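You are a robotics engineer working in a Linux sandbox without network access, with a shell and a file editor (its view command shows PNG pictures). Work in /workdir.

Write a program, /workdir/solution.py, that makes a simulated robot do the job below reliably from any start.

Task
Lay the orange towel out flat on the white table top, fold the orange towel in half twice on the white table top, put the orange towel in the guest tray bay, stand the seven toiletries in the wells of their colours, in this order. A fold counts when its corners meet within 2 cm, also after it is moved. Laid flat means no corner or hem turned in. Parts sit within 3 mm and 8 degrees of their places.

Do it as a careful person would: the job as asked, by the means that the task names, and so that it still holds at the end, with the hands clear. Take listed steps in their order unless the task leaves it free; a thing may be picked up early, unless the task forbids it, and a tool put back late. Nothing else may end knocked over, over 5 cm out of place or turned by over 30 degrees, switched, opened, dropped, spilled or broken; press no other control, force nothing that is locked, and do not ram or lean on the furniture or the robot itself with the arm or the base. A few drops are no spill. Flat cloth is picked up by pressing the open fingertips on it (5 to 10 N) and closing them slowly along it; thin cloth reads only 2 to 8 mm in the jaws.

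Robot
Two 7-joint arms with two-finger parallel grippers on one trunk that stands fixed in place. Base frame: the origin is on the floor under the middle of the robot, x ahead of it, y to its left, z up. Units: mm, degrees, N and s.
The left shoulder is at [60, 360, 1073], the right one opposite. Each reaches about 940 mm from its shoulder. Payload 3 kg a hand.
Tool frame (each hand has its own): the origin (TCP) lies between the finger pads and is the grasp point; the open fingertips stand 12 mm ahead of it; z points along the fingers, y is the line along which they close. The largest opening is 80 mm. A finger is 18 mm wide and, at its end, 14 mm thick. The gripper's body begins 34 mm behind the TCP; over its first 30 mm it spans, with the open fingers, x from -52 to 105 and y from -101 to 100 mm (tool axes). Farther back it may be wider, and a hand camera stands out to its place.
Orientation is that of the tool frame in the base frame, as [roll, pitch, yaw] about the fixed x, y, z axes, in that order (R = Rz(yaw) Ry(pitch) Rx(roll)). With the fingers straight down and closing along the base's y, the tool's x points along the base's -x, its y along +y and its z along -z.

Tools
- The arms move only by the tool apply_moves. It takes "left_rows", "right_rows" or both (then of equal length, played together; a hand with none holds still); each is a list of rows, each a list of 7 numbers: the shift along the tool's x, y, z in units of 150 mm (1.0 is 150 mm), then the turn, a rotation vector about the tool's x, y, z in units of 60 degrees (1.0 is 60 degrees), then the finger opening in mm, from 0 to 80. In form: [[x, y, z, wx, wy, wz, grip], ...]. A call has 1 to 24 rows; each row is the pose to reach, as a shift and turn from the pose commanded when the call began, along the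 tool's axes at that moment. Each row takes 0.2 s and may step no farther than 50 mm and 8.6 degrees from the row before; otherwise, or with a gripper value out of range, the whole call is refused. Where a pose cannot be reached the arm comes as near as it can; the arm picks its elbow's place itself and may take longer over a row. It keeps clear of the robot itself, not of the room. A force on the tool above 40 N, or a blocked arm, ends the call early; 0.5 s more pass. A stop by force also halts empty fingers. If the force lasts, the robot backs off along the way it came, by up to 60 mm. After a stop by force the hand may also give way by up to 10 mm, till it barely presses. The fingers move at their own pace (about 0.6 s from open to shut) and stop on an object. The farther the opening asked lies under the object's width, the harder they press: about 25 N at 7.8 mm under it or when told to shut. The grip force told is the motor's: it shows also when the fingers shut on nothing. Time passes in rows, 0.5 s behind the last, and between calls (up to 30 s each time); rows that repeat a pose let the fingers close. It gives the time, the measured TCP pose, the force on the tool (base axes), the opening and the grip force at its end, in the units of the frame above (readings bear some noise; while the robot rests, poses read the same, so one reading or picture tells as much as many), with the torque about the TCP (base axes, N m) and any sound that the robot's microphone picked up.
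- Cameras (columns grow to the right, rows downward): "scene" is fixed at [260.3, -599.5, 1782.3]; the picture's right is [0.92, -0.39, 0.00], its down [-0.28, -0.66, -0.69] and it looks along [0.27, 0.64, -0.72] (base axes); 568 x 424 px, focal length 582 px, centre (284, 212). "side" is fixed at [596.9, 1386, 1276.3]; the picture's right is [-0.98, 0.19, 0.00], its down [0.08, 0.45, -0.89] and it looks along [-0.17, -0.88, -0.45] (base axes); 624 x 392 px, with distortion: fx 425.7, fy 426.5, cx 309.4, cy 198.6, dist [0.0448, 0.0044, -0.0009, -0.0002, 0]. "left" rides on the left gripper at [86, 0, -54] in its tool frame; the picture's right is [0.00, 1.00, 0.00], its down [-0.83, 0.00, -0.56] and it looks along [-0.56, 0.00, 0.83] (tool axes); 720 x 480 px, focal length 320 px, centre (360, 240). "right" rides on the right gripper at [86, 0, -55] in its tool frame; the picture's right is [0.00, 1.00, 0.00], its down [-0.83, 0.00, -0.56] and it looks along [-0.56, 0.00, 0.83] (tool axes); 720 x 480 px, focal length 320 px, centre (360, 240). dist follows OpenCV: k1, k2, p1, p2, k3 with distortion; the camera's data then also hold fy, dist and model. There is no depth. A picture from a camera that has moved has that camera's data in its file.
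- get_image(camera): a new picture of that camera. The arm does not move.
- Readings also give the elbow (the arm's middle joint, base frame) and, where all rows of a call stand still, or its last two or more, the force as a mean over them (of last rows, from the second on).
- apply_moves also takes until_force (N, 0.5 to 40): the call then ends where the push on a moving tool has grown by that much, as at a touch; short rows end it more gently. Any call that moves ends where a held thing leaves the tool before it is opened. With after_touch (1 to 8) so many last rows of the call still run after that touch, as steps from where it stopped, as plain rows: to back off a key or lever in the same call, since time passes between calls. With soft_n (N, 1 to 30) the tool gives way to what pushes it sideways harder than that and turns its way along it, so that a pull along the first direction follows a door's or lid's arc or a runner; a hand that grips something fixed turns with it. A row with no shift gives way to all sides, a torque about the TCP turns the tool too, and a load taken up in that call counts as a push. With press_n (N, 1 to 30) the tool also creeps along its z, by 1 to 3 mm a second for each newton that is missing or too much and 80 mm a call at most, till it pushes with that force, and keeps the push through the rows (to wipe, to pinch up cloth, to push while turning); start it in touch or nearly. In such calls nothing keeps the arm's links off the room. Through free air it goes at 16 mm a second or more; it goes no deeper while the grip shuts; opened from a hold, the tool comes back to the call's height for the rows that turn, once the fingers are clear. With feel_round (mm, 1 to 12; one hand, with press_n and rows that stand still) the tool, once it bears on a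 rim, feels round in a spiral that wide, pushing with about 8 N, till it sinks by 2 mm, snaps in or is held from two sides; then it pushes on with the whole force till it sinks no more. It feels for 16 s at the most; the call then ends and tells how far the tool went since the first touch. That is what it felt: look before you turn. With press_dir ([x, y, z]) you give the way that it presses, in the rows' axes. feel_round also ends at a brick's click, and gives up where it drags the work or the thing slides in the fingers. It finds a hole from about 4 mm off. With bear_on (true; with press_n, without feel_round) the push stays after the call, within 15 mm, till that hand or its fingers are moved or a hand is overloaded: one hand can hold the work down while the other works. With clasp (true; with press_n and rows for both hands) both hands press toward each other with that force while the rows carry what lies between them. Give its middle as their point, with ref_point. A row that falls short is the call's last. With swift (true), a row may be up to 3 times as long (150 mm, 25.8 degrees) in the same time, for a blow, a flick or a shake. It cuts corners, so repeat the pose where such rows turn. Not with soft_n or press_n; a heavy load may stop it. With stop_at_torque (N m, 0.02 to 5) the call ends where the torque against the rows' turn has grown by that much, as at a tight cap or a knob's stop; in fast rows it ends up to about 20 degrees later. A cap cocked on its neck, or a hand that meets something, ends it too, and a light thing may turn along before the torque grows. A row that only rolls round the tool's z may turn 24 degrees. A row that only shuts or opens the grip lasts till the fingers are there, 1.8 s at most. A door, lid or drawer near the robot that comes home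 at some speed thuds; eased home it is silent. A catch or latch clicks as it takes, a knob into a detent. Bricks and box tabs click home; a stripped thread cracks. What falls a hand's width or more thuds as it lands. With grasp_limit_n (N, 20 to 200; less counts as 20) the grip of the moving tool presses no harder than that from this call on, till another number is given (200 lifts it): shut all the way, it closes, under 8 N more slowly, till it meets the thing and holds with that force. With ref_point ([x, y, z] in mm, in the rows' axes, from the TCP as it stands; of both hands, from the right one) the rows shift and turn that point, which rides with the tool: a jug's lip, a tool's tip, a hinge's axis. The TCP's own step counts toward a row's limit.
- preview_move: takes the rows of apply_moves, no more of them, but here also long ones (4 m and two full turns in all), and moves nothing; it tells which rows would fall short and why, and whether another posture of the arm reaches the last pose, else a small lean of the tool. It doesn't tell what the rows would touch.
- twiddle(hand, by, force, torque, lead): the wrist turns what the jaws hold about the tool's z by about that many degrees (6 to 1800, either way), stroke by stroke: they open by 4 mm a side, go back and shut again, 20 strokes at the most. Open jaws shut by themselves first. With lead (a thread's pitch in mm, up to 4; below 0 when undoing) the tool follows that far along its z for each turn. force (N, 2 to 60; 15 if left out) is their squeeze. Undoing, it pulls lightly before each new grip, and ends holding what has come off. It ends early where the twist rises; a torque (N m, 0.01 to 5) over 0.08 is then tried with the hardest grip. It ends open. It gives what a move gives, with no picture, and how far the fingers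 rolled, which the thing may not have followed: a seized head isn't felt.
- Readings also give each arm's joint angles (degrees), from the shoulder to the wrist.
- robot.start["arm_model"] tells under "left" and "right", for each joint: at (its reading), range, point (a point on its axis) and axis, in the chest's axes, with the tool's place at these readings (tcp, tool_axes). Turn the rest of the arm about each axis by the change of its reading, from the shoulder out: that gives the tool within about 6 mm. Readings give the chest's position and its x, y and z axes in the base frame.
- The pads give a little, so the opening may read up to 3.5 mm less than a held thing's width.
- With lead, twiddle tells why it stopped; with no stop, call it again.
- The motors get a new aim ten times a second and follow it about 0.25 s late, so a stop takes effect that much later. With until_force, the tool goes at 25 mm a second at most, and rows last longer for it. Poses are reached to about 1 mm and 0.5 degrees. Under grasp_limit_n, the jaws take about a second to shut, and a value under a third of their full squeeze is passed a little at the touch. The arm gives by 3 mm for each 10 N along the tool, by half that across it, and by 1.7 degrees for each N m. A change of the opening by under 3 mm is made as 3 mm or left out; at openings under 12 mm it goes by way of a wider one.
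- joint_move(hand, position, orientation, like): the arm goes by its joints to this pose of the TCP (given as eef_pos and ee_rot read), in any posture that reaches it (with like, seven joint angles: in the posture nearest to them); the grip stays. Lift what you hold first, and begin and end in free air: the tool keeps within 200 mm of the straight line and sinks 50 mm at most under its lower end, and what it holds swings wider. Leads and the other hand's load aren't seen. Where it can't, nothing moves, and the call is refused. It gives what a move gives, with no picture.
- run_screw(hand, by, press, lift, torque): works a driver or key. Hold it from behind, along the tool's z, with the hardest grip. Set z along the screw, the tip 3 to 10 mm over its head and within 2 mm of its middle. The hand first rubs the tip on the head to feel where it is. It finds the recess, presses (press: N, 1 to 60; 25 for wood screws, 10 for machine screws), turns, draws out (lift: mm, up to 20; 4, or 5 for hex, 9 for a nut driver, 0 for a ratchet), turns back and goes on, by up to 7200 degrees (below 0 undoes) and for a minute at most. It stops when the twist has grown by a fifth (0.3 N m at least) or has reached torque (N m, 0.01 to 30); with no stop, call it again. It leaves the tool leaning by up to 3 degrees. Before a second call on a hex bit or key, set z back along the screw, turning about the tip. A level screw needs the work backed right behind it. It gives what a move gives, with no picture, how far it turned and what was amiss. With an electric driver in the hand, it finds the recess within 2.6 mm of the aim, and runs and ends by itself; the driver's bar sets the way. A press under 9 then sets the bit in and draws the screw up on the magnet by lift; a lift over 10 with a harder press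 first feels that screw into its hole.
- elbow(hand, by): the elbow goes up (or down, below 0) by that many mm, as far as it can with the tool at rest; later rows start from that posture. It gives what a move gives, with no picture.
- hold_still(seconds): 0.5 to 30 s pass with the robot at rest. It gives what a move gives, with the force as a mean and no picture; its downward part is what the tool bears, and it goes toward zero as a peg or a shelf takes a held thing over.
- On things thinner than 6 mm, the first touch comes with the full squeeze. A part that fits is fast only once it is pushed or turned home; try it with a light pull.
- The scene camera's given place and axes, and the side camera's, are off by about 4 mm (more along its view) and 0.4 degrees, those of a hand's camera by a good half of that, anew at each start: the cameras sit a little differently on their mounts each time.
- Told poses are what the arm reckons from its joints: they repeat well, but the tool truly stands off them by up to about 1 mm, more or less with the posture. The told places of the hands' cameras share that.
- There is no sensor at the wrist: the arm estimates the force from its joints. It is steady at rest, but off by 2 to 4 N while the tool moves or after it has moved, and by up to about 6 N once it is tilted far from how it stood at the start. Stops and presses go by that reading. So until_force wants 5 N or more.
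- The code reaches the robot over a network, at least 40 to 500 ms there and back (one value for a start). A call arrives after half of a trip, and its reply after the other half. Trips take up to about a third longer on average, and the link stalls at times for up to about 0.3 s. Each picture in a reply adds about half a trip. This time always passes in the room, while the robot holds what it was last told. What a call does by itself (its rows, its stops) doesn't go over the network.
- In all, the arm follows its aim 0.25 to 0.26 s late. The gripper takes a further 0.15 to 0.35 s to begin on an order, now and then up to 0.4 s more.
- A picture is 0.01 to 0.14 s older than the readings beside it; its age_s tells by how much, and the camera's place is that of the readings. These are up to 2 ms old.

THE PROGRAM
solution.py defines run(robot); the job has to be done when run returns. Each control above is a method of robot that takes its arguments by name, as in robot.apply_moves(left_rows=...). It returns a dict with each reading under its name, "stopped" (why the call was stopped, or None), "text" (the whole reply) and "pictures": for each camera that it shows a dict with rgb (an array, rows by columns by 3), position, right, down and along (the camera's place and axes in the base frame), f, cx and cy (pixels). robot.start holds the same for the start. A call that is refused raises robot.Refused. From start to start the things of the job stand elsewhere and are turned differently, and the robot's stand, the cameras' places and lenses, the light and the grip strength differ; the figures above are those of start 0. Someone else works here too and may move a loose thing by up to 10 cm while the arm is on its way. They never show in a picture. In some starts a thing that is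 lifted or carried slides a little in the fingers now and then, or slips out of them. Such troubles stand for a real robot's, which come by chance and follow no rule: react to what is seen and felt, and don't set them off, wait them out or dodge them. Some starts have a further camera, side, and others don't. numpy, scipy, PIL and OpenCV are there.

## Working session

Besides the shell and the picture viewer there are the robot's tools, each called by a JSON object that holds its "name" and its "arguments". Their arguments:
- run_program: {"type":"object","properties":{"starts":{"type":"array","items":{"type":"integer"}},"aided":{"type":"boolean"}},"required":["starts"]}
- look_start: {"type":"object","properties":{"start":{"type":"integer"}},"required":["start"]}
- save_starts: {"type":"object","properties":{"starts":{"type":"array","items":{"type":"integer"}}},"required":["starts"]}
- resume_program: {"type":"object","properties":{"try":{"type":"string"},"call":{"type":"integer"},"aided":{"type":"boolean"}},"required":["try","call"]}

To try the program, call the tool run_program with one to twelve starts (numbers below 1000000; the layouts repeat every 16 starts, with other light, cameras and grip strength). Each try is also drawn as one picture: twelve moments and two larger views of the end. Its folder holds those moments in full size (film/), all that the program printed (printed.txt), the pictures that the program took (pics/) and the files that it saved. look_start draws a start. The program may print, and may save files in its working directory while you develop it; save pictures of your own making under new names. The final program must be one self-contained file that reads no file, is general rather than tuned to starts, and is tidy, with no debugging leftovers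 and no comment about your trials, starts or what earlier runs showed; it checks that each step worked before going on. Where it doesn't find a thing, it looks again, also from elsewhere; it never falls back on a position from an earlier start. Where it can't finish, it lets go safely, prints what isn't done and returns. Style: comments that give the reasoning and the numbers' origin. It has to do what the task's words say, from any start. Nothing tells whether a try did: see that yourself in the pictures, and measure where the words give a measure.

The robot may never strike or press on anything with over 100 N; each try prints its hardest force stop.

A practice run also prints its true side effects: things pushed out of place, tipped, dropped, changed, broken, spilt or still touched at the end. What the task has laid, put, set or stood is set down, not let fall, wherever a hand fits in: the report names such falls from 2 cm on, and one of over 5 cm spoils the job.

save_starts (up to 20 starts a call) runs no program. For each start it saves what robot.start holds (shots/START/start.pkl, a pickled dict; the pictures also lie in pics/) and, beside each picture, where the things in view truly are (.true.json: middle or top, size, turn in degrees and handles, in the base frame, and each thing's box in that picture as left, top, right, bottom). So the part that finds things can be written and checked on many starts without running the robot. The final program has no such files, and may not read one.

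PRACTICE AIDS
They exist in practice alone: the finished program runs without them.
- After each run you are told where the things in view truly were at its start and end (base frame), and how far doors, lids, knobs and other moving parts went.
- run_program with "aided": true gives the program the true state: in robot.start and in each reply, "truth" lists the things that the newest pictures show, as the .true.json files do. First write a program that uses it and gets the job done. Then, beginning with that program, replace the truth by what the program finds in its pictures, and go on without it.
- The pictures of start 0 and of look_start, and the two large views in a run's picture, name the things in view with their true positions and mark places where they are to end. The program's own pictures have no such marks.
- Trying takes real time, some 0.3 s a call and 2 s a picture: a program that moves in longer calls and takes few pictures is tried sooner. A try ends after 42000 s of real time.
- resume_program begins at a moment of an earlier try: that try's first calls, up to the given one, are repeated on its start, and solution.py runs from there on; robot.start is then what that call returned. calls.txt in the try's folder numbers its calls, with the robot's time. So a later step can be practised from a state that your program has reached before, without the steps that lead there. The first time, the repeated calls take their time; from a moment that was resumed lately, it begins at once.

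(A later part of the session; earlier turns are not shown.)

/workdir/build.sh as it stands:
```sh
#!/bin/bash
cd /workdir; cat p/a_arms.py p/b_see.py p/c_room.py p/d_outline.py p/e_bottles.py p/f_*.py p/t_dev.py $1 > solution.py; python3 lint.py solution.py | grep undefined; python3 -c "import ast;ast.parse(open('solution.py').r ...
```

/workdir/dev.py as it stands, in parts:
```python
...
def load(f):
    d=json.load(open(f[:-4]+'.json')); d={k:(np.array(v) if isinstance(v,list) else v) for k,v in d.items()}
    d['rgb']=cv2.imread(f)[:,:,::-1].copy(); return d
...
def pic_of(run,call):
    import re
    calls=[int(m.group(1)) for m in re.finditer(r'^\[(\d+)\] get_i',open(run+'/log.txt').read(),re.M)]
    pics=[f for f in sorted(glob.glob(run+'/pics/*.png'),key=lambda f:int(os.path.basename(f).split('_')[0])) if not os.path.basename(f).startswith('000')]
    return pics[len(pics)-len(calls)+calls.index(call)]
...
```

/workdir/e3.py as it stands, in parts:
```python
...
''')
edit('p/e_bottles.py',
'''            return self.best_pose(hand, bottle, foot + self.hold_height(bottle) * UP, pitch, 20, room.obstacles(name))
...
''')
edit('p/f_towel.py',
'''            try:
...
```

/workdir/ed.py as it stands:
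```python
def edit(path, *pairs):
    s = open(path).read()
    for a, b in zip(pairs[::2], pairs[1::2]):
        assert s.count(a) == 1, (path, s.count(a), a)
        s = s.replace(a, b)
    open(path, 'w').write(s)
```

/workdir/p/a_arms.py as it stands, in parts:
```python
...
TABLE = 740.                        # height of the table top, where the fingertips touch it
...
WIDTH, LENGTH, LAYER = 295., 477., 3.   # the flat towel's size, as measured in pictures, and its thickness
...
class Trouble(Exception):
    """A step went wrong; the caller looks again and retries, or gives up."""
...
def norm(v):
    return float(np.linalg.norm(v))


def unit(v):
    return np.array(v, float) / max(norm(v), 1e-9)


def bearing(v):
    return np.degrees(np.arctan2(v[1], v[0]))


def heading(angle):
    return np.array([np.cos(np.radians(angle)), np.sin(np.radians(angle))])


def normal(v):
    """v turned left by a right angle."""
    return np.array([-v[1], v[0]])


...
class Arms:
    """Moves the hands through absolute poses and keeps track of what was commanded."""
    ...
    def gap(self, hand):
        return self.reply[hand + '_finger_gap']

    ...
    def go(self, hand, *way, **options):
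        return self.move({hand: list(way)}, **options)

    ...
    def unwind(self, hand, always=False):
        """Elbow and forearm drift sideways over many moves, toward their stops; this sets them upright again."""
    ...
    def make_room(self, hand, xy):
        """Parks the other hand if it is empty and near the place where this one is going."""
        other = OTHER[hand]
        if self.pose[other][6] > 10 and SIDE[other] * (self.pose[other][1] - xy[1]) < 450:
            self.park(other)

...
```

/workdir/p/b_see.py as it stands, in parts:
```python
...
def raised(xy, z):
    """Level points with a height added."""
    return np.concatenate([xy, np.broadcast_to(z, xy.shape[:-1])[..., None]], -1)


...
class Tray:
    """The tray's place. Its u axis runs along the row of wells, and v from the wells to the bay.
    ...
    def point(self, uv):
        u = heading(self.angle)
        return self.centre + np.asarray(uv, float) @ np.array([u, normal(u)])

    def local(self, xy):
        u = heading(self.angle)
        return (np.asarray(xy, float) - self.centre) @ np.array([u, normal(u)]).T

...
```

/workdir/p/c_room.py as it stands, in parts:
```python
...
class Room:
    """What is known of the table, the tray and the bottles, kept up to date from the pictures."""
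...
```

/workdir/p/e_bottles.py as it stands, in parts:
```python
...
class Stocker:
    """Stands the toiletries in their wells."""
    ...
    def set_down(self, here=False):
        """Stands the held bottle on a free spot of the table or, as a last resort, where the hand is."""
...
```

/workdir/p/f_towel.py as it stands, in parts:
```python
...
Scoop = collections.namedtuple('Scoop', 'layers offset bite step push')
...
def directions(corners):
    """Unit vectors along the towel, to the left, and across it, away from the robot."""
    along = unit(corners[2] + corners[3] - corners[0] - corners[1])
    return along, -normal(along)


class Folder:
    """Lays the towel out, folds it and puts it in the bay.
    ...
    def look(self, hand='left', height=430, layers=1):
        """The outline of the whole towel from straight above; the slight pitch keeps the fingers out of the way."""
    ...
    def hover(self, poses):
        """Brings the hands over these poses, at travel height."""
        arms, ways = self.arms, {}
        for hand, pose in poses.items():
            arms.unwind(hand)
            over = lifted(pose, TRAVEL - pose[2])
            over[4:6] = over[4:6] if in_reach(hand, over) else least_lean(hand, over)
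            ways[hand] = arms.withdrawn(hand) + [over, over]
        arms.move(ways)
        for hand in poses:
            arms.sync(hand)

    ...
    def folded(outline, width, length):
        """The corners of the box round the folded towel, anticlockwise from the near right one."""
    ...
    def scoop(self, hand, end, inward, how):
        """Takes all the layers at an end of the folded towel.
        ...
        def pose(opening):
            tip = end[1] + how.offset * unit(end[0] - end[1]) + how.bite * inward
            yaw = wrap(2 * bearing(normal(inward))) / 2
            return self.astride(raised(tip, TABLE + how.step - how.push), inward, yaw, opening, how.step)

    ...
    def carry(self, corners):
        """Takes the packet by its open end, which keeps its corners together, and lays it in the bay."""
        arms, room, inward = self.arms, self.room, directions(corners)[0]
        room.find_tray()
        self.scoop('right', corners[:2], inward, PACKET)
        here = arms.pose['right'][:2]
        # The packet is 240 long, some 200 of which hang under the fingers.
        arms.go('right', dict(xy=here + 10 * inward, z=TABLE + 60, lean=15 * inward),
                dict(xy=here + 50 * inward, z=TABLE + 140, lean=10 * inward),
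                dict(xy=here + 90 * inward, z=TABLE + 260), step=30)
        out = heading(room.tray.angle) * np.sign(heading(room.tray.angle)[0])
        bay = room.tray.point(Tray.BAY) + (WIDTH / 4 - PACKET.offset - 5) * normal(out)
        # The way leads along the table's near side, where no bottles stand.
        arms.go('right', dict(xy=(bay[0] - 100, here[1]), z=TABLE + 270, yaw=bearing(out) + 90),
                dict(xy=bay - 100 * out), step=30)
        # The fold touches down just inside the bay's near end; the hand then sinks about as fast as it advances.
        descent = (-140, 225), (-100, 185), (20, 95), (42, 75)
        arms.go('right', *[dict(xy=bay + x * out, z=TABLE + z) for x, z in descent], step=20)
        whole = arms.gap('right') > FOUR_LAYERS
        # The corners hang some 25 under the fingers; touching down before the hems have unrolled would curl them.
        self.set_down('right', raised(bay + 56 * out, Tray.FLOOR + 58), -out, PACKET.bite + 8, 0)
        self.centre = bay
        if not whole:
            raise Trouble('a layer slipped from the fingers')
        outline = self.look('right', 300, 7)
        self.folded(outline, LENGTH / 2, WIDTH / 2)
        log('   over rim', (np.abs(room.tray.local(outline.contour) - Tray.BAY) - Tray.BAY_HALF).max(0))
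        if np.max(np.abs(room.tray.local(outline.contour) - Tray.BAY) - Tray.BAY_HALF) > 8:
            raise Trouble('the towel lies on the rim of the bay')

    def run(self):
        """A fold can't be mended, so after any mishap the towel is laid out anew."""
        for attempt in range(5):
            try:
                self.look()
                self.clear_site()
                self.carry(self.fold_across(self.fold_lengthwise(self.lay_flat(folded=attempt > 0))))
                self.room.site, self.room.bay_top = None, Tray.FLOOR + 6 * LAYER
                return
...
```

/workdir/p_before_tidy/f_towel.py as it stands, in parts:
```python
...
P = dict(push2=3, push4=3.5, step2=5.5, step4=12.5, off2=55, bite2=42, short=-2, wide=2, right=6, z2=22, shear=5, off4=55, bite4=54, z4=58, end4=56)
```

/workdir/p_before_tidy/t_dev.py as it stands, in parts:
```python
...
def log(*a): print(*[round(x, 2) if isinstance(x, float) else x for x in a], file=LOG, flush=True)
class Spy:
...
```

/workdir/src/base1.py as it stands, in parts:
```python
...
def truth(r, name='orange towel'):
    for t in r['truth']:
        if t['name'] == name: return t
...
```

```bash
cd /workdir && awk '/RESULT fold2 363/{f=1} f{print; n++} /RESULT bay 378/{exit}' runs/059_start113/log.txt | cut -c1-200; python3 st.py 045 046 047 048 049 050 051 052 053 054 055 056 057 2>/dev/null | grep bay | cut -c1-150 | sed 's/flat@[0-9]* //; s/f1@[0-9]* //'
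```

```text
RESULT fold2 363 0 10 [[659, -23, 767], [658, -33, 755], [664, -27, 750], [662, -27, 744]]
[364] apply 2s t=973.4  R [ 485.6 -349.2 1135.7] [ 179.  -22. -180.] F [2.2 0.2 2.2] gap 79.4 [ -5  -9   6 117   2  94   0] 
[365] get_i 1s t=None {'camera': 'right'} 
[366] apply 2s t=977.0  R [618.1 -15.1 887.6] [172.  -0. 178.] F [ 2.3 -0.1  1.2] gap 71.5 [ 16  31  16 107  -1  40  32] 
[367] get_i 0s t=None {'camera': 'right'} 
   outline [600.7  91.2] area 0.25 False [([661.0, -34.0], 102, 5.8), ([683.0, 202.0], 84, 1.6)]
   end [[523.0, -17.0], [667.0, -37.0]] [[10.0, 11.0], [-5.0, -4.0]]
[368] apply 4s t=979.3  R [614.  -11.7 763.8] [171.   0. 178.] F [ 1.  -1.2  1.9] gap 71.5 [ 19  44  13 105  -3  27  33] 
     TRUTH [[659, -23, 768], [658, -33, 755], [664, -27, 750], [662, -27, 744]] 0.26 776.0
[369] apply 23s t=983.1  R [615.    9.9 760.8] [165.   0. 178.] F [ 1.  -3.8  7.1] gap 22.3 [ 15  47  18 104   0  24  29] 
     TRUTH [[656, 12, 797], [648, -21, 762], [655, -20, 761], [648, -22, 750]] 0.24 797.0
[370] apply 10s t=984.4  R [614.4  13.  763.1] [165.   0. 178.] F [ 0.1 -1.3  9.5] gap 12.8 [ 16  47  18 104   0  23  29] 
     TRUTH [[650, 17, 804], [649, -13, 767], [655, -10, 766], [648, -12, 757]] 0.24 804.0
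[371] apply 19s t=987.0  R [ 616.8  101.7 1000.8] [180.   0. 178.] F [ 1.7 -0.3 -0.7] gap 12.1 [29 36 14 78 -9 67 46] 
     TRUTH [[652, 120, 1036], [653, 79, 1008], [660, 81, 1006], [652, 76, 998]] 0.09 1036.0
[372] apply 36s t=992.2  R [ 439.8 -303.8 1010.6] [-180.   -0.  -90.] F [ 1.6 -1.1 -1.1] gap 11.6 [  2 -24   7 153   4  51 -84] 
     TRUTH [[421, -271, 1046], [460, -264, 1018], [458, -258, 1015], [467, -265, 1005]] 0.08 1046.0
[373] apply 25s t=996.2  R [ 582.5 -303.6  815.2] [-180.    0.  -90.] F [ 0.7 -1.1 -0.1] gap 11.6 [  1  23   5 132  -5  26 -81] 
     TRUTH [[564, -271, 851], [602, -264, 822], [600, -258, 820], [610, -264, 809]] 0.23 851.0
[374] apply 6s t=997.0  R [ 602.1 -303.3  816.7] [-180.    0.  -90.] F [ 0.8 -0.9 -0.5] gap 11.6 [  1  25   5 128  -5  28 -81] 
     TRUTH [[584, -271, 852], [622, -263, 824], [620, -257, 821], [629, -264, 810]] 0.23 852.0
[375] apply 9s t=998.9  R [ 627.7 -303.5  816.7] [-180.    0.  -90.] F [ 0.5 -0.3  0.1] gap 61.9 [  0  28   5 122  -5  30 -81] 
     TRUTH [[660, -266, 772], [670, -269, 760], [665, -259, 755], [663, -243, 750]] 0.27 779.0
[376] apply 1s t=1000.3  R [ 626.5 -304.   901.7] [180.   0. -90.] F [ 1.2 -1.1 -0.6] gap 61.9 [ -1  17   6 123  -3  40 -82] 
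[377] apply 2s t=1004.1  R [ 592.3 -303.4  954.8] [-180.  -26.  180.] F [ 2.3 -1.1  0.3] gap 79.0 [  8  21  -3 106   3  80   4] 
[378] get_i 1s t=None {'camera': 'right'} 
   outline [ 537.6 -307.5] area 0.27 True [([411.0, -364.0], 94, 1.2), ([635.0, -413.0], 85, 1.4), ([651.0, -244.0], 123, 4.5), ([428.0, -208.0], 85, 1.1)]
   sides [250.3 168.8] fill 0.9
   over rim [-26.8   3.2]
RESULT bay 378 0 27 [[660, -266, 772], [670, -269, 760], [665, -259, 755], [663, -243, 750]]
045/72 flat f1 R(-10 -2) L(-1 -15) | fold2 (-9 +3)(+3 +0)(+4 +0) =13 | bay (-13 +17)(-3 +19)(-2 +23) =23 gap 13.9 11.9
045/73 flat f1 R(-1 +5) L(+0 -11) | fold2 (+3 -5)(-3 +0)(-4 -9) =10 | bay (+1 +0)(-7 +12)(-6 +6) =14 gap 12.8 11.2
045/74 flat f1 R(-3 +1) L(+2 -13) | fold2 (-1 -1)(-1 +2)(-5 -5) =8 | bay (-1 +9)(-8 +20)(-11 +17) =22 gap 14.3 12.3
045/75 flat f1 R(-9 +1) L(+3 -14) | fold2 (-9 +0)(+4 -3)(+4 -7) =15 | bay (-9 +6)(+1 +8)(+2 +7) =11 gap 18.9 0.0
045/76 flat f1 R(-9 +7) L(-3 -17) | fold2 (-3 -7)(-5 -8)(-6 -7) =9 | bay (-7 -5)(-9 -6)(-5 -5) =11 gap 11.2 4.0
045/76 flat f1 R(-3 +2) L(+3 -15) | fold2 (+0 -2)(-1 -6)(-2 -8) =8 | bay (-3 +9)(-7 +10)(-7 +11) =13 gap 12.8 0.0
045/77 flat f1 R(-4 +6) L(-2 -11) | fold2 (+0 -6)(-1 +1)(+4 -8) =10 | bay (+10 +41)(+5 +55)(+20 +44) =55 gap 10.1 4.9
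045/77 flat f1 R(-4 +9) L(+0 -13) | fold2 (-2 -8)(-3 -6)(-1 -10) =10 | bay (-2 +2)(-2 +4)(-1 +1) =4 gap 12.5 10.7
045/78 flat f1 R(-5 +4) L(+5 -14) | fold2 (-2 -4)(-1 +0)(-4 -6) =7 | bay (+12 +11)(+12 +24)(+9 +19) =27 gap 12.7 0.0
045/79 flat f1 R(-3 +1) L(+1 -9) | fold2 (+0 -1)(-1 +4)(+0 -4) =8 | bay (+0 +3)(-8 +11)(-7 +7) =14 gap 12.6 11.5
052/80 flat f1 R(+5 +3) L(+0 -10) | fold2 (+6 -3)(+11 -3)(+11 -8) =14 | bay (+4 +1)(+10 +0)(+15 -4) =16 gap 12.2 19.2
052/83 flat f1 R(+4 +2) L(+3 -9) | fold2 (+7 -2)(+13 +0)(+13 -8) =15 | bay (+6 -1)(+15 +2)(+19 -5) =20 gap 12.6 11.2
052/84 flat f1 R(-3 +2) L(+3 -10) | fold2 (+3 -2)(+7 +1)(+6 -8) =10 | bay (+2 -1)(+5 +2)(+8 -4) =9 gap 14.7 12.3
052/85 flat f1 R(+8 -1) L(+5 -8) | fold2 (+9 +0)(+14 +1)(+12 -8) =14 | bay (+15 +7)(+18 +9)(+19 +1) =20 gap 14.8 11.8
052/89 flat f1 R(+3 +6) L(+5 -11) | fold2 (+6 -6)(+10 -6)(+6 -11) =13 | bay (+1 +1)(+4 +3)(+4 -4) =7 gap 13.9 0.0
052/92 flat f1 R(+2 +6) L(+3 -14) | fold2 (+6 -6)(+16 -8)(+14 -12) =18 | bay (+4 -1)(+16 -5)(+19 -8) =21 gap 13.6 12.5
052/94 flat f1 R(+4 -2) L(+6 -11) | fold2 (+6 +2)(+9 +5)(+4 -4) =10 | bay (+1 +1)(+6 +3)(+6 -8) =11 gap 12.8 11.0
052/95 flat f1 R(-1 +8) L(+1 -13) | fold2 (+4 -7)(+12 +0)(+17 -12) =21 | bay (+4 -5)(+14 +3)(+26 -9) =28 gap 13.7 12.5
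054/101 flat f1 R(-1 +5) L(+0 -14) | fold2 (+2 -4)(-2 +0)(+0 -7) =7 | bay (-4 +0)(-5 +3)(-1 -4) =8 gap 12.5 11.0
054/81 flat f1 R(-1 +3) L(+3 -12) | fold2 (+1 -3)(-2 -1)(-5 -3) =6 | bay (-11 +0)(-14 +0)(-13 -4) =14 gap 12.9 11.6
054/82 flat f1 R(-2 -3) L(+6 -13) | fold2 (+0 +4)(-2 +5)(-9 +2) =9 | bay (+18 +33)(+13 +42)(+11 +41) =44 gap 10.1 3.6
054/82 flat f1 R(+1 +7) L(-4 -15) | fold2 (+2 -6)(+4 -11)(+9 -12) =15 | bay (-7 -3)(-3 -7)(+4 -9) =13 gap 11.5 11.2
054/86 flat f1 R(-3 +6) L(-6 -17) | fold2 (-2 -5)(+1 -10)(+5 -7) =10 | bay (-9 +4)(-5 +0)(+2 +1) =11 gap 12.5 11.3
054/87 flat f1 R(-1 +3) L(+4 -11) | fold2 (+2 -3)(+1 -2)(-2 -8) =8 | bay (-1 +0)(-1 +1)(+1 -7) =8 gap 19.9 16.5
054/88 flat f1 R(+1 +3) L(-1 -16) | fold2 (+2 -3)(-1 -6)(+2 -6) =6 | bay (-9 +0)(-12 -6)(-5 -4) =13 gap 13.0 11.5
054/90 flat f1 R(+1 -3) L(+4 -9) | fold2 (+2 +2)(-5 +9)(-8 +0) =10 | bay (-1 -1)(-9 +8)(-9 -3) =12 gap 14.5 12.1
054/91 flat f1 R(-7 +8) L(+0 -17) | fold2 (-4 -8)(-5 -5)(-6 -5) =9 | bay (-5 -8)(-8 -4)(-4 -3) =9 gap 12.5 0.0
057/102 flat f1 R(+3 +3) L(-4 -19) | fold2 (+4 -3)(+2 -4)(+4 -4) =6 | bay (-5 +0)(-10 +0)(-4 +0) =10 gap 13.0 11.5
057/103 flat f1 R(+0 -4) L(+6 -11) | fold2 (+3 +4)(-2 +8)(-9 +1) =12 | bay (-4 +4)(-9 +5)(-10 -7) =13 gap 13.0 11.5
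057/104 flat f1 R(-1 +2) L(-6 -19) | fold2 (+0 -2)(-3 -3)(+3 -9) =9 | bay (-11 +3)(-16 +3)(-4 -3) =16 gap 13.2 0.0
057/105 flat f1 R(-1 -1) L(+5 -9) | fold2 (+1 +0)(-2 +6)(-7 -3) =10 | bay (-3 +1)(-8 +7)(-7 -5) =12 gap 14.0 12.0
057/106 flat f1 R(-1 +0) L(+1 -12) | fold2 (+2 +1)(-3 +6)(-2 -1) =7 | bay (+13 +6)(+7 +13)(+13 +8) =15 gap 11.9 4.7
057/106 flat f1 R(+1 +7) L(-3 -15) | fold2 (+3 -6)(+3 -7)(+8 -9) =12 | bay (-9 -3)(-10 -1)(-2 -7) =10 gap 13.3 11.9
057/107 flat f1 R(+2 +3) L(-5 -15) | fold2 (+2 -3)(+2 -10)(+7 -13) =15 | bay (-13 +2)(-11 -7)(-7 -7) =13 gap 13.0 0.0
057/108 flat f1 R(-1 +2) L(+5 -11) | fold2 (+1 -2)(-6 +5)(-11 -3) =12 | bay (+0 -6)(-9 +0)(-8 -9) =12 gap 12.5 11.0
057/109 flat f1 R(-4 +6) L(+2 -17) | fold2 (-4 -5)(+0 -9)(-5 -6) =9 | bay (-7 -6)(-2 -10)(-2 -8) =10 gap 12.6 11.4
057/110 flat f1 R(-1 +2) L(+1 -13) | fold2 (+2 -1)(-1 +1)(-3 -6) =7 | bay (-3 -2)(-7 +2)(-3 -3) =7 gap 14.8 0.0
057/111 flat f1 R(+0 -3) L(+3 -12) | fold2 (+3 +4)(+0 +6)(-4 -2) =9 | bay (+83 +208)(+78 +215)(+77 +212) =229 gap 9.6 4.0
057/111 flat f1 R(+1 -1) L(+2 -11) | fold2 (+3 +2)(+3 +6)(+0 -2) =9 | bay (+0 -1)(-1 +6)(+1 -5) =11 gap 12.0 0.0
```

```bash
cd /workdir && cat > bs.py <<'EOF'
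import sys,re,glob,json,numpy as np
for run in sys.argv[1:]:
  for d in sorted(glob.glob(f'runs/{run}_start*')):
    txt=open(d+'/log.txt').read()
    for m in re.finditer(r'^   outline (\[.*?\]) area (\S+) \w+ (\[.*\])\n   sides \[(.*?)\] fill (\S+)\n   over rim.*\nRESULT bay (\d+) 0 (\d+) (.*)',txt,re.M):
        C=np.array([c[0] for c in eval(m[3])]); K=np.array(json.loads(m[8]),float); K=K[np.argsort(K[:,2])]
        c=C.mean(0); q=lambda sx,sy: C[np.argmax((C-c)@[sx,sy])]
        a,b,e,f=q(-1,-1),q(1,-1),q(1,1),q(-1,1)
        sk=lambda u,v:np.degrees(np.arctan2(v[1]-u[1],v[0]-u[0]))
        print(d[5:].replace('_start','/'),m[6],'spread',m[7],'lat',(K[1:,1]-K[0,1]).astype(int),'box',m[4],m[5],'skew %.0f %.0f'%(sk(a,b),sk(f,e)),'w fold %.0f open %.0f'%(np.linalg.norm(f-a),np.linalg.norm(e-b)))
EOF
python3 bs.py 052 054 057 059
```

```text
052/80 155 spread 16 lat [ 4 10 15] box 242.7 163.9 0.92 skew -6 -10 w fold 165 open 151
052/83 144 spread 20 lat [ 6 15 19] box 242.7 164.9 0.93 skew -7 -9 w fold 165 open 154
052/84 154 spread 9 lat [2 5 8] box 242.8 163.2 0.93 skew -5 -9 w fold 164 open 149
052/85 151 spread 20 lat [15 18 19] box 244.6 161.  0.92 skew -5 -10 w fold 159 open 137
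052/89 126 spread 7 lat [1 4 4] box 242.5 163.8 0.93 skew -6 -9 w fold 163 open 152
052/92 101 spread 21 lat [ 4 16 19] box 243.2 163.1 0.93 skew -12 -15 w fold 165 open 153
052/94 133 spread 11 lat [1 6 6] box 241. 159. 0.96 skew -6 -7 w fold 157 open 152
052/95 126 spread 28 lat [ 4 14 26] box 243.9 167.8 0.93 skew -5 -10 w fold 169 open 152
054/101 103 spread 8 lat [-4 -5 -1] box 241.2 163.2 0.94 skew -5 -7 w fold 162 open 151
054/81 123 spread 14 lat [-11 -14 -13] box 242. 165. 0.94 skew -10 -10 w fold 163 open 160
054/82 274 spread 13 lat [-7 -3  4] box 241.6 162.  0.94 skew -6 -8 w fold 163 open 154
054/86 111 spread 11 lat [-9 -5  2] box 240.2 163.5 0.93 skew -6 -9 w fold 159 open 148
054/87 118 spread 8 lat [-1 -1  1] box 243.9 162.7 0.92 skew -6 -9 w fold 163 open 151
054/88 151 spread 13 lat [ -9 -12  -5] box 235.5 170.1 0.91 skew -7 -11 w fold 171 open 151
054/90 127 spread 12 lat [-1 -9 -9] box 240.4 159.4 0.95 skew -5 -6 w fold 158 open 152
054/91 122 spread 9 lat [-5 -8 -4] box 239.  163.1 0.94 skew -5 -8 w fold 163 open 149
057/102 129 spread 10 lat [ -5 -10  -4] box 239.1 167.6 0.92 skew -8 -11 w fold 169 open 157
057/103 118 spread 13 lat [ -4  -9 -10] box 243.1 157.4 0.94 skew -6 -7 w fold 160 open 155
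057/104 140 spread 16 lat [-11 -16  -4] box 243.5 170.1 0.91 skew -9 -12 w fold 173 open 158
057/105 126 spread 12 lat [-3 -8 -7] box 242.6 160.6 0.94 skew -4 -6 w fold 161 open 153
057/106 235 spread 10 lat [ -9 -10  -2] box 242.5 169.5 0.9 skew -8 -13 w fold 172 open 155
057/107 128 spread 13 lat [-13 -11  -7] box 244.7 166.6 0.89 skew -3 -10 w fold 169 open 144
057/108 116 spread 12 lat [ 0 -9 -8] box 243.1 161.  0.93 skew -5 -8 w fold 160 open 148
057/109 161 spread 10 lat [-7 -2 -2] box 240.8 164.4 0.92 skew -6 -10 w fold 165 open 148
057/110 132 spread 7 lat [-3 -7 -3] box 240.7 161.6 0.94 skew -6 -8 w fold 161 open 150
057/111 293 spread 11 lat [ 0 -1  1] box 243.7 161.2 0.94 skew -6 -9 w fold 162 open 151
059/113 378 spread 27 lat [-16 -26 -23] box 250.3 168.8 0.9 skew -12 -9 w fold 157 open 170
059/114 126 spread 15 lat [ -8 -12 -11] box 241.  159.7 0.96 skew -5 -6 w fold 157 open 153
059/115 123 spread 15 lat [-15 -13 -10] box 240.9 167.7 0.92 skew -6 -8 w fold 170 open 159
059/116 109 spread 11 lat [-1 -2  5] box 242.7 168.4 0.92 skew -6 -11 w fold 169 open 150
059/117 117 spread 11 lat [ -5  -9 -10] box 241.6 160.  0.95 skew -3 -4 w fold 159 open 155
059/123 245 spread 9 lat [-1 -6  2] box 241.2 169.2 0.91 skew -6 -11 w fold 170 open 151
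059/124 317 spread 25 lat [-15 -20 -24] box 242.4 168.  0.92 skew -5 -5 w fold 169 open 170
059/126 330 spread 15 lat [ 1 -7  5] box 245.7 162.9 0.93 skew -6 -10 w fold 164 open 150
059/127 170 spread 4 lat [0 0 3] box 241.7 166.2 0.92 skew -8 -12 w fold 166 open 148
```

```bash
cd /workdir && cat dev.py && ls runs/059_start113 | head -20 && ls runs | tail -30 | tr '\n' ' '
```

```text
import json,cv2,numpy as np,pickle,glob,os
def load(f):
    d=json.load(open(f[:-4]+'.json')); d={k:(np.array(v) if isinstance(v,list) else v) for k,v in d.items()}
    d['rgb']=cv2.imread(f)[:,:,::-1].copy(); return d
def things(s):
    T={}
    for f in glob.glob(f'shots/{s}/pics/*.true.json'):
        for t in json.load(open(f))['things']: T[t['name']]=t
    return T
def proj(p,X):
    d=np.asarray(X,float)-p['position']; z=d@p['along']
    return np.stack([p['cx']+p['f']*(d@p['right'])/z,p['cy']+p['f']*(d@p['down'])/z],-1)
def ortho(p,x0,x1,y0,y1,z=743,s=1.):
    X,Y=np.meshgrid(np.arange(x0,x1,s),np.arange(y0,y1,s),indexing='ij')
    uv=proj(p,np.stack([X,Y,np.full(X.shape,z)],-1)).astype(np.float32)-.5
    return cv2.remap(p['rgb'],uv[...,0],uv[...,1],cv2.INTER_CUBIC)
def pic_of(run,call):
    import re
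    calls=[int(m.group(1)) for m in re.finditer(r'^\[(\d+)\] get_i',open(run+'/log.txt').read(),re.M)]
    pics=[f for f in sorted(glob.glob(run+'/pics/*.png'),key=lambda f:int(os.path.basename(f).split('_')[0])) if not os.path.basename(f).startswith('000')]
    return pics[len(pics)-len(calls)+calls.index(call)]
def draw(o,pts=(),label=''):
    im=np.ascontiguousarray(np.clip(o.rgb*200,0,255).astype(np.uint8)[...,::-1])
    f=lambda p: tuple((np.array(p[:2])-o.origin)[::-1].round().astype(int).tolist())
    for k in o.corners:
        cv2.circle(im,f(k.point),6,(0,255,0),1); cv2.putText(im,'%.0f/%.1f'%(k.angle,k.bend),f(k.point),0,.5,(255,0,0))
    for q in pts: cv2.circle(im,f(q),2,(255,0,255),-1)
    return im
calls.txt
film
film.png
log.txt
o_021.jpg
o_024.jpg
o_033.jpg
o_045.jpg
o_054.jpg
o_069.jpg
o_078.jpg
o_090.jpg
o_099.jpg
o_111.jpg
o_121.jpg
o_131.jpg
o_138.jpg
o_148.jpg
o_160.jpg
o_176.jpg
055_start4 055_start7 055_start9 056_start1 056_start11 056_start2 056_start4 056_start7 056_start9 057_start102 057_start103 057_start104 057_start105 057_start106 057_start107 057_start108 057_start109 057_start110 057_start111 058_start110 059_start112 059_start113 059_start114 059_start115 059_start116 059_start117 059_start123 059_start124 059_start126 059_start127 
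```

```bash
cd /workdir && cat > ow.py <<'EOF'
import sys,re,glob,json,types,numpy as np
from dev import load,pic_of
src=''.join(open(f'p/{n}.py').read() for n in ('a_arms','b_see','c_room','d_outline','e_bottles','f_towel'))
G={'log':lambda*a:0,'show':lambda*a:0}; exec(src,G)
for run in sys.argv[1:]:
  for d in sorted(glob.glob(f'runs/{run}_start*')):
    txt=open(d+'/log.txt').read()
    for m in re.finditer(r'^   over rim.*\nRESULT bay (\d+) 0 (\d+) (.*)',txt,re.M):
        K=np.array(json.loads(m[3]),float); K=K[np.argsort(K[:,2])]; c=K.mean(0)
        room=types.SimpleNamespace(near=c[0]-330,far=c[0]+100,right=c[1]-250,left=c[1]+150)
        o=G['Outline'](G['Picture'](load(pic_of(d,int(m[1])))),room,761.)
        box=G['Folder'].folded(o,238.5,147.5); unit=G['unit']
        a,b=((o.contour-box[1])@np.array([unit(box[0]-box[1]),unit(box[2]-box[1])]).T).T
        print(d[5:].replace('_start','/'),'spread',m[2],'lat',(K[1:,1]-K[0,1]).astype(int),'along',(K[1:,0]-K[0,0]).astype(int),'w',[round(np.ptp(b[a<k])) for k in (20,30,45)],'mid',round(np.ptp(b[abs(a-120)<10])))
EOF
python3 ow.py 052 054 057 059
```

```text
052/80 spread 16 lat [ 4 10 15] along [ 1  0 -4] w [150, 150, 150] mid 153
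052/83 spread 20 lat [ 6 15 19] along [-1  2 -5] w [156, 156, 156] mid 152
052/84 spread 9 lat [2 5 8] along [-1  2 -4] w [146, 146, 146] mid 149
052/85 spread 20 lat [15 18 19] along [7 9 1] w [138, 139, 140] mid 150
052/89 spread 7 lat [1 4 4] along [ 1  3 -4] w [153, 153, 153] mid 154
052/92 spread 21 lat [ 4 16 19] along [-1 -5 -8] w [152, 152, 152] mid 153
052/94 spread 11 lat [1 6 6] along [ 1  3 -8] w [151, 151, 151] mid 152
052/95 spread 28 lat [ 4 14 26] along [-5  3 -9] w [153, 154, 154] mid 159
054/101 spread 8 lat [-4 -5 -1] along [ 0  3 -4] w [150, 150, 150] mid 152
054/81 spread 14 lat [-11 -14 -13] along [ 0  0 -4] w [162, 162, 162] mid 155
054/82 spread 13 lat [-7 -3  4] along [-3 -7 -9] w [155, 155, 155] mid 155
054/86 spread 11 lat [-9 -5  2] along [4 0 1] w [148, 149, 150] mid 154
054/87 spread 8 lat [-1 -1  1] along [ 0  1 -7] w [151, 151, 151] mid 152
054/88 spread 13 lat [ -9 -12  -5] along [ 0 -6 -4] w [151, 152, 152] mid 154
054/90 spread 12 lat [-1 -9 -9] along [-1  8 -3] w [154, 154, 154] mid 151
054/91 spread 9 lat [-5 -8 -4] along [-8 -4 -3] w [148, 148, 149] mid 155
057/102 spread 10 lat [ -5 -10  -4] along [0 0 0] w [156, 156, 157] mid 154
057/103 spread 13 lat [ -4  -9 -10] along [ 4  5 -7] w [154, 154, 154] mid 146
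057/104 spread 16 lat [-11 -16  -4] along [ 3  3 -3] w [155, 155, 155] mid 154
057/105 spread 12 lat [-3 -8 -7] along [ 1  7 -5] w [152, 152, 152] mid 149
057/106 spread 10 lat [ -9 -10  -2] along [-3 -1 -7] w [150, 151, 151] mid 149
057/107 spread 13 lat [-13 -11  -7] along [ 2 -7 -7] w [144, 146, 147] mid 155
057/108 spread 12 lat [ 0 -9 -8] along [-6  0 -9] w [152, 152, 152] mid 150
057/109 spread 10 lat [-7 -2 -2] along [ -6 -10  -8] w [148, 148, 148] mid 153
057/110 spread 7 lat [-3 -7 -3] along [-2  2 -3] w [148, 148, 149] mid 150
057/111 spread 11 lat [ 0 -1  1] along [-1  6 -5] w [149, 149, 149] mid 149
059/113 spread 27 lat [-16 -26 -23] along [ 2  7 -3] w [168, 168, 168] mid 156
059/114 spread 15 lat [ -8 -12 -11] along [5 9 5] w [155, 155, 155] mid 153
059/115 spread 15 lat [-15 -13 -10] along [-1 -4 -4] w [158, 158, 158] mid 155
059/116 spread 11 lat [-1 -2  5] along [-6  3 -6] w [150, 150, 151] mid 152
059/117 spread 11 lat [ -5  -9 -10] along [ 5  7 -1] w [155, 155, 155] mid 151
059/123 spread 9 lat [-1 -6  2] along [-4 -7 -8] w [152, 152, 152] mid 155
059/124 spread 25 lat [-15 -20 -24] along [8 7 7] w [168, 168, 168] mid 153
059/126 spread 15 lat [ 1 -7  5] along [-6  5 -4] w [149, 149, 150] mid 152
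059/127 spread 4 lat [0 0 3] along [-1  0 -3] w [144, 145, 145] mid 151
```

```bash
cd /workdir && python3 - <<'EOF'
from ed import edit
edit('p/f_towel.py',
"""        for hand, pose in poses.items():
            arms.unwind(hand)
            over = lifted""",
"""        for hand, pose in poses.items():
            if len(poses) == 1:
                arms.make_room(hand, pose)
            arms.unwind(hand)
            over = lifted""",
"""        if not whole:
            raise Trouble('a layer slipped from the fingers')
        outline = self.look('right', 300, 7)
        self.folded(outline, LENGTH / 2, WIDTH / 2)
        log('   over rim', (np.abs(room.tray.local(outline.contour) - Tray.BAY) - Tray.BAY_HALF).max(0))
        if np.max(np.abs(room.tray.local(outline.contour) - Tray.BAY) - Tray.BAY_HALF) > 8:
            raise Trouble('the towel lies on the rim of the bay')
""",
"""        if not whole:
            raise Trouble('a layer slipped from the fingers')
        self.check_packet()

    def check_packet(self):
        \"\"\"The packet has to lie inside the bay, with no layer sticking out at its open end.\"\"\"
        outline = self.look('right', 300, 7)
        box = self.folded(outline, LENGTH / 2, WIDTH / 2)
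        along, across = directions(box)
        width = np.ptp(outline.contour[(box[1] - outline.contour) @ across < 30] @ along)
        log('   over rim', (np.abs(self.room.tray.local(outline.contour) - Tray.BAY) - Tray.BAY_HALF).max(0), 'width', width)
        if width > WIDTH / 2 + 14:      # a corner that is 20 out of line widens the end by at least this much
            raise Trouble('the corners have come apart')
        if np.max(np.abs(self.room.tray.local(outline.contour) - Tray.BAY) - Tray.BAY_HALF) > 8:
            raise Trouble('the towel lies on the rim of the bay')
""")
EOF
cat > p/t_carry.py <<'EOF'
def spread_of(tag):
    T = SPY[0].truth['orange towel']; K = np.array(T['own_corners'], float)
    if tag == 'fold2': P['order'] = np.argsort(K[:, 2])
    K = K[P['order']]; D = (K - K[0])[1:, :2]; D = np.c_[D[:, 0], -D[:, 1]] if tag == 'fold2' else D[:, ::-1]
    d = np.linalg.norm(K[:, None, :2] - K[None, :, :2], axis=-1).max()
    log('RESULT', tag, SPY[0].n, 0, round(d), K.astype(int).tolist()); print(tag, ''.join('(%+d %+d)' % tuple(v) for v in D), '=%.0f' % d, end='; ')

TABLES = [(565,340),(665,-60),(565,40),(665,-60),(615,-10),(565,40),(665,-60),(665,40),(615,-60),(615,-10),(715,-60),(615,-60),(665,-60),(565,-60),(565,-10),(615,90)]
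def setup(robot):
    SPY[0] = Spy(robot); arms = Arms(SPY[0]); room = Room(arms)
    tx, ty = TABLES[STATES[min(STATES, key=lambda t: abs(t + .7 - arms.reply['time']))] % 16]
    room.near, room.far, room.right, room.left = tx - 328., tx + 328., ty - 598., ty + 598.
    room.tray = Tray((tx - 125, ty - 290), 0); arms.wall = room.far
    room.find_tray = lambda: None
    folder = Folder(room, Stocker(room)); folder.centre = np.mean(SPY[0].truth['orange towel']['own_corners'], 0)[:2] + [-74, 119]
    return arms, room, folder
def run(robot):
    arms, room, folder = setup(robot)
    try:
        corners = folder.folded(folder.look('right', 300, 6), WIDTH / 2, LENGTH / 2); spread_of('fold2')
        corners = folder.carry(corners); spread_of('bay')
    except Exception as e:
        spread_of('fail'); log(traceback.format_exc()); print('FAIL', repr(e))
EOF
grep -n "^P\b\|P = \|P\[" p/*.py | head; for s in 113:363 124:299 126:114 123:115 124:146 115:108 112:129; do grep "^${s#*:} " runs/059_start${s%:*}/calls.txt; done; grep -n "def __init__" -A14 p/c_room.py | head -30
```

```text
p/b_see.py:263:UP = np.array([0, 0, 1.])
p/b_see.py:389:        score = self.match(picture, feet, UP[None], .7, (0, 2)) * (1 - wooden)
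p/f_towel.py:4:LEAST_GAP = 2.3     # one layer reads about 4 between the fingers; under this they hold nothing
p/t_carry.py:3:    if tag == 'fold2': P['order'] = np.argsort(K[:, 2])
p/t_carry.py:4:    K = K[P['order']]; D = (K - K[0])[1:, :2]; D = np.c_[D[:, 0], -D[:, 1]] if tag == 'fold2' else D[:, ::-1]
363 969.6 s get_image
299 790.1 s get_image
114 277.2 s get_image
115 284.1 s get_image
146 394.1 s get_image
108 255.5 s get_image
129 325.2 s get_image
7:    def __init__(self, arms):
8-        self.arms = arms
9-        self.loose = {}         # name -> (foot, axis) of the bottles that are not in their wells
10-        self.cloth = np.zeros((0, 3))       # points on the towel while it is on the table
11-        self.site = None        # the near right corner of the place kept free for laying out the towel
12-        self.bay_top = Tray.FLOOR
13-        self.upset = set()      # names of the bottles that may have fallen over
14-        self.mirages = []       # places where a closer look showed no lying bottle after all
15-        self.seated = set()     # names of the bottles that are in their wells
16-        self.tray = None
17-        self.near = self.far = self.left = self.right = None    # the table's edges
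18-        self.bare_wall = np.array([])       # values of y at which nothing hangs on the wall
19-
20-    def survey(self):
21-        """Finds the tray, the table's edges and the bottles."""
```

```bash
cd /workdir && cat >> p/t_carry.py <<'EOF'
STATES = {969.6: 113, 790.1: 124, 277.2: 126, 284.1: 123, 394.1: 124, 255.5: 115, 325.2: 112}
def carry(self, corners):
    arms, room, inward = self.arms, self.room, directions(corners)[0]
    how = Scoop(4, P['offset'], P['bite'], 12.5, 3.5)
    self.scoop('right', corners[:2], inward, how)
    here = arms.pose['right'][:2]
    arms.go('right', dict(xy=here + 10 * inward, z=TABLE + 60, lean=15 * inward),
            dict(xy=here + 50 * inward, z=TABLE + 140, lean=10 * inward),
            dict(xy=here + 90 * inward, z=TABLE + 260), step=30)
    out = heading(room.tray.angle) * np.sign(heading(room.tray.angle)[0])
    bay = room.tray.point(Tray.BAY) + (WIDTH / 4 - how.offset - 5) * normal(out)
    side = P['side'] * normal(out)
    arms.go('right', dict(xy=(bay[0] - 100, here[1]), z=TABLE + 270, yaw=bearing(out) + 90),
            dict(xy=bay - 100 * out - side), step=30)
    descent = (-140, 225, 1), (-100, 185, 1), (20, 95, .2), (42, 75, 0)
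    arms.go('right', *[dict(xy=bay + x * out - k * side, z=TABLE + z) for x, z, k in descent], step=20)
    print('gap', arms.gap('right'), end='; ')
    self.set_down('right', raised(bay + 56 * out, Tray.FLOOR + 58), -out, how.bite + 8, 0)
    self.centre = bay
    self.check_packet()
Folder.carry = carry
P = dict(offset=55, bite=54, side=0)
EOF
cat > setp.sh <<'EOF'
#!/bin/bash
# setp.sh "side=20, ..." : the carry bench with these parameters
cd /workdir; (cat p/t_carry.py; echo "P.update($1)") > /tmp/t_carry.py; ./build.sh /tmp/t_carry.py
EOF
chmod +x setp.sh; ./setp.sh "side=25"
```

```text
(no output)
```

{"name": "resume_program", "arguments": {"try": "059_start123", "call": 115, "aided": true}}

```text
start 123: the program ran to its end; ended at 318 s after 16 calls; force stops 0; side effects: none; picture: runs/060_start123/film.png
truly, at the start (base frame, mm): orange towel middle [479.0, 156.0, 759.0], its own corners [[443.0, 102.0, 743.0], [538.0, 50.0, 747.0], [512.0, 309.0, 744.0], [312.0, 180.0, 744.0]], 33% lying open; white table top top [615.0, -60.0, 740.0], turned -90.0 degrees; guest tray bay top [490.0, -318.0, 746.0], turned -90.0 degrees; green shampoo miniature middle [599.0, -561.0, 782.0], turned 118.0 degrees; yellow conditioner miniature middle [744.0, -356.0, 782.0], turned 34.0 degrees; blue shower gel miniature middle [877.0, -425.0, 777.0], turned 70.0 degrees; pink body lotion miniature middle [846.0, -256.0, 777.0], turned -168.0 degrees; purple bath foam miniature middle [680.0, -150.0, 785.0], turned -50.0 degrees; white hand wash miniature middle [732.0, 16.0, 779.0], turned -22.0 degrees; red face cream pot middle [699.0, -80.0, 765.0], turned 75.0 degrees
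truly, at the end (base frame, mm): orange towel middle [493.0, -328.0, 759.0], its own corners [[610.0, -251.0, 750.0], [609.0, -264.0, 756.0], [605.0, -263.0, 762.0], [604.0, -252.0, 771.0]], 26% lying open; white table top top [615.0, -60.0, 740.0], turned -90.0 degrees; guest tray bay top [490.0, -318.0, 746.0], turned -90.0 degrees; green shampoo miniature middle [599.0, -561.0, 782.0], turned 118.0 degrees; yellow conditioner miniature middle [744.0, -356.0, 782.0], turned 34.0 degrees; blue shower gel miniature middle [877.0, -425.0, 777.0], turned 70.0 degrees; pink body lotion miniature middle [846.0, -256.0, 777.0], turned -168.0 degrees; purple bath foam miniature middle [680.0, -150.0, 785.0], turned -50.0 degrees; white hand wash miniature middle [764.0, -179.0, 779.0], turned -12.0 degrees; red face cream pot middle [794.0, -89.0, 765.0], turned 35.0 degrees; bamboo guest tray middle [490.0, -350.0, 753.0], turned -90.0 degrees; folded pyjama top middle [537.0, 693.0, 771.0], turned -89.0 degrees; folded pyjama top middle [540.0, 697.0, 750.0], turned -91.0 degrees; hand towel middle [882.0, -106.0, 965.0], its own corners [[887.0, -246.0, 828.0], [894.0, 34.0, 835.0], [874.0, 26.0, 853.0], [874.0, -244.0, 859.0]], 8% lying open
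fold2 (+1 -6)(-1 -7)(+3 -6) =7; gap 11.2; bay (-13 -1)(-12 -5)(-1 -6) =13;
```

```bash
cd /workdir && cat > tr.sh <<'EOF'
#!/bin/bash
# the towel's corners relative to the right TCP through a bench run
python3 - $1 <<'PY'
import sys,re,glob,json,numpy as np
txt=open(glob.glob(f'/workdir/runs/{sys.argv[1]}_start*')[0]+'/log.txt').read(); order=None
K0=np.array(json.loads(re.search(r'TRUTH (\[\[.*?\]\])',txt)[1])) if 'TRUTH [[' in txt else 0
F=re.search(r'RESULT fold2 .*? (\[\[.*\]\])',txt); 
for m in re.finditer(r'^\[(\d+)\] apply.* R \[(.*?)\] \[(.*?)\] F \[(.*?)\] gap (\S+).*\n +TRUTH (\[\[.*?\]\])',txt,re.M):
    p=np.array(m[2].split(),float); K=np.array(json.loads(m[6]),float)
    print(m[1],p.round().astype(int),m[5],*[(k-p).round().astype(int).tolist() for k in K])
print(*re.findall(r'^   (?:outline .*? True (.*)|(over rim.*))',txt,re.M)[-2:])
PY
EOF
chmod +x tr.sh; ./tr.sh 060; ./setp.sh "side=45"
```

```text
7 [583  28 760] 22.8 [30, -10, -10] [24, -24, 6] [31, -24, 14] [38, -15, 35]
8 [583  30 761] 12.5 [30, -8, -8] [24, -22, 5] [29, -22, 14] [39, -7, 39]
9 [581 120 999] 11.6 [30, -10, -9] [23, -20, 9] [30, -18, 17] [40, 4, 38]
10 [ 390 -328 1012] 11.2 [13, 29, -14] [26, 20, 1] [25, 26, 12] [-14, 42, 34]
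11 [ 532 -304  816] 11.2 [13, 29, -15] [27, 21, 1] [26, 26, 11] [-13, 42, 35]
12 [ 551 -304  817] 11.2 [13, 29, -15] [26, 21, 1] [25, 26, 11] [-15, 42, 34]
13 [ 576 -304  816] 62.0 [34, 53, -66] [33, 40, -60] [29, 41, -54] [28, 52, -46]
('[([380.0, -413.0], 88, 2.9), ([606.0, -409.0], 93, 3.2), ([608.0, -250.0], 88, 1.0), ([375.0, -246.0], 91, 1.7)]', '') ('', 'over rim [-36.   -9.1] width 159.42')
```

{"name": "resume_program", "arguments": {"try": "059_start123", "call": 115, "aided": true}}

```text
start 123: the program ran to its end; ended at 320 s after 17 calls; force stops 0; side effects: none; picture: runs/061_start123/film.png
truly, at the start (base frame, mm): orange towel middle [479.0, 156.0, 759.0], its own corners [[443.0, 102.0, 743.0], [538.0, 50.0, 747.0], [512.0, 309.0, 744.0], [312.0, 180.0, 744.0]], 33% lying open; white table top top [615.0, -60.0, 740.0], turned -90.0 degrees; guest tray bay top [490.0, -318.0, 746.0], turned -90.0 degrees; green shampoo miniature middle [599.0, -561.0, 782.0], turned 118.0 degrees; yellow conditioner miniature middle [744.0, -356.0, 782.0], turned 34.0 degrees; blue shower gel miniature middle [877.0, -425.0, 777.0], turned 70.0 degrees; pink body lotion miniature middle [846.0, -256.0, 777.0], turned -168.0 degrees; purple bath foam miniature middle [680.0, -150.0, 785.0], turned -50.0 degrees; white hand wash miniature middle [732.0, 16.0, 779.0], turned -22.0 degrees; red face cream pot middle [699.0, -80.0, 765.0], turned 75.0 degrees
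truly, at the end (base frame, mm): orange towel middle [496.0, -330.0, 760.0], its own corners [[613.0, -257.0, 749.0], [612.0, -264.0, 757.0], [606.0, -262.0, 762.0], [606.0, -251.0, 769.0]], 27% lying open; white table top top [615.0, -60.0, 740.0], turned -90.0 degrees; guest tray bay top [490.0, -318.0, 746.0], turned -90.0 degrees; green shampoo miniature middle [599.0, -561.0, 782.0], turned 118.0 degrees; yellow conditioner miniature middle [744.0, -356.0, 782.0], turned 34.0 degrees; blue shower gel miniature middle [877.0, -425.0, 777.0], turned 70.0 degrees; pink body lotion miniature middle [846.0, -256.0, 777.0], turned -168.0 degrees; purple bath foam miniature middle [680.0, -150.0, 785.0], turned -50.0 degrees; white hand wash miniature middle [764.0, -179.0, 779.0], turned -12.0 degrees; red face cream pot middle [794.0, -89.0, 765.0], turned 35.0 degrees; bamboo guest tray middle [490.0, -350.0, 753.0], turned -90.0 degrees; folded pyjama top middle [537.0, 693.0, 771.0], turned -89.0 degrees; folded pyjama top middle [540.0, 697.0, 750.0], turned -91.0 degrees; hand towel middle [882.0, -106.0, 965.0], its own corners [[887.0, -246.0, 828.0], [894.0, 34.0, 835.0], [874.0, 26.0, 853.0], [874.0, -244.0, 859.0]], 8% lying open
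fold2 (+1 -6)(-1 -7)(+3 -6) =7; gap 11.2; bay (-7 -1)(-5 -7)(+6 -7) =14;
```

```bash
cd /workdir && ./setp.sh "side=32, bite=61"
```

```text
(no output)
```

{"name": "resume_program", "arguments": {"try": "059_start123", "call": 115, "aided": true}}

```text
start 123: the program ran to its end; ended at 319 s after 17 calls; force stops 0; side effects: none; picture: runs/062_start123/film.png
truly, at the start (base frame, mm): orange towel middle [479.0, 156.0, 759.0], its own corners [[443.0, 102.0, 743.0], [538.0, 50.0, 747.0], [512.0, 309.0, 744.0], [312.0, 180.0, 744.0]], 33% lying open; white table top top [615.0, -60.0, 740.0], turned -90.0 degrees; guest tray bay top [490.0, -318.0, 746.0], turned -90.0 degrees; green shampoo miniature middle [599.0, -561.0, 782.0], turned 118.0 degrees; yellow conditioner miniature middle [744.0, -356.0, 782.0], turned 34.0 degrees; blue shower gel miniature middle [877.0, -425.0, 777.0], turned 70.0 degrees; pink body lotion miniature middle [846.0, -256.0, 777.0], turned -168.0 degrees; purple bath foam miniature middle [680.0, -150.0, 785.0], turned -50.0 degrees; white hand wash miniature middle [732.0, 16.0, 779.0], turned -22.0 degrees; red face cream pot middle [699.0, -80.0, 765.0], turned 75.0 degrees
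truly, at the end (base frame, mm): orange towel middle [502.0, -329.0, 760.0], its own corners [[625.0, -263.0, 749.0], [622.0, -267.0, 755.0], [617.0, -266.0, 761.0], [617.0, -255.0, 767.0]], 26% lying open; white table top top [615.0, -60.0, 740.0], turned -90.0 degrees; guest tray bay top [490.0, -318.0, 746.0], turned -90.0 degrees; green shampoo miniature middle [599.0, -561.0, 782.0], turned 118.0 degrees; yellow conditioner miniature middle [744.0, -356.0, 782.0], turned 34.0 degrees; blue shower gel miniature middle [877.0, -425.0, 777.0], turned 70.0 degrees; pink body lotion miniature middle [846.0, -256.0, 777.0], turned -168.0 degrees; purple bath foam miniature middle [680.0, -150.0, 785.0], turned -50.0 degrees; white hand wash miniature middle [764.0, -179.0, 779.0], turned -12.0 degrees; red face cream pot middle [794.0, -89.0, 765.0], turned 35.0 degrees; bamboo guest tray middle [490.0, -350.0, 753.0], turned -90.0 degrees; folded pyjama top middle [537.0, 693.0, 771.0], turned -89.0 degrees; folded pyjama top middle [540.0, 697.0, 750.0], turned -91.0 degrees; hand towel middle [882.0, -106.0, 965.0], its own corners [[887.0, -246.0, 828.0], [894.0, 34.0, 835.0], [874.0, 26.0, 853.0], [874.0, -244.0, 859.0]], 8% lying open
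fold2 (+1 -6)(-1 -7)(+3 -6) =7; gap 11.6; bay (-4 -3)(-3 -8)(+8 -8) =13;
```

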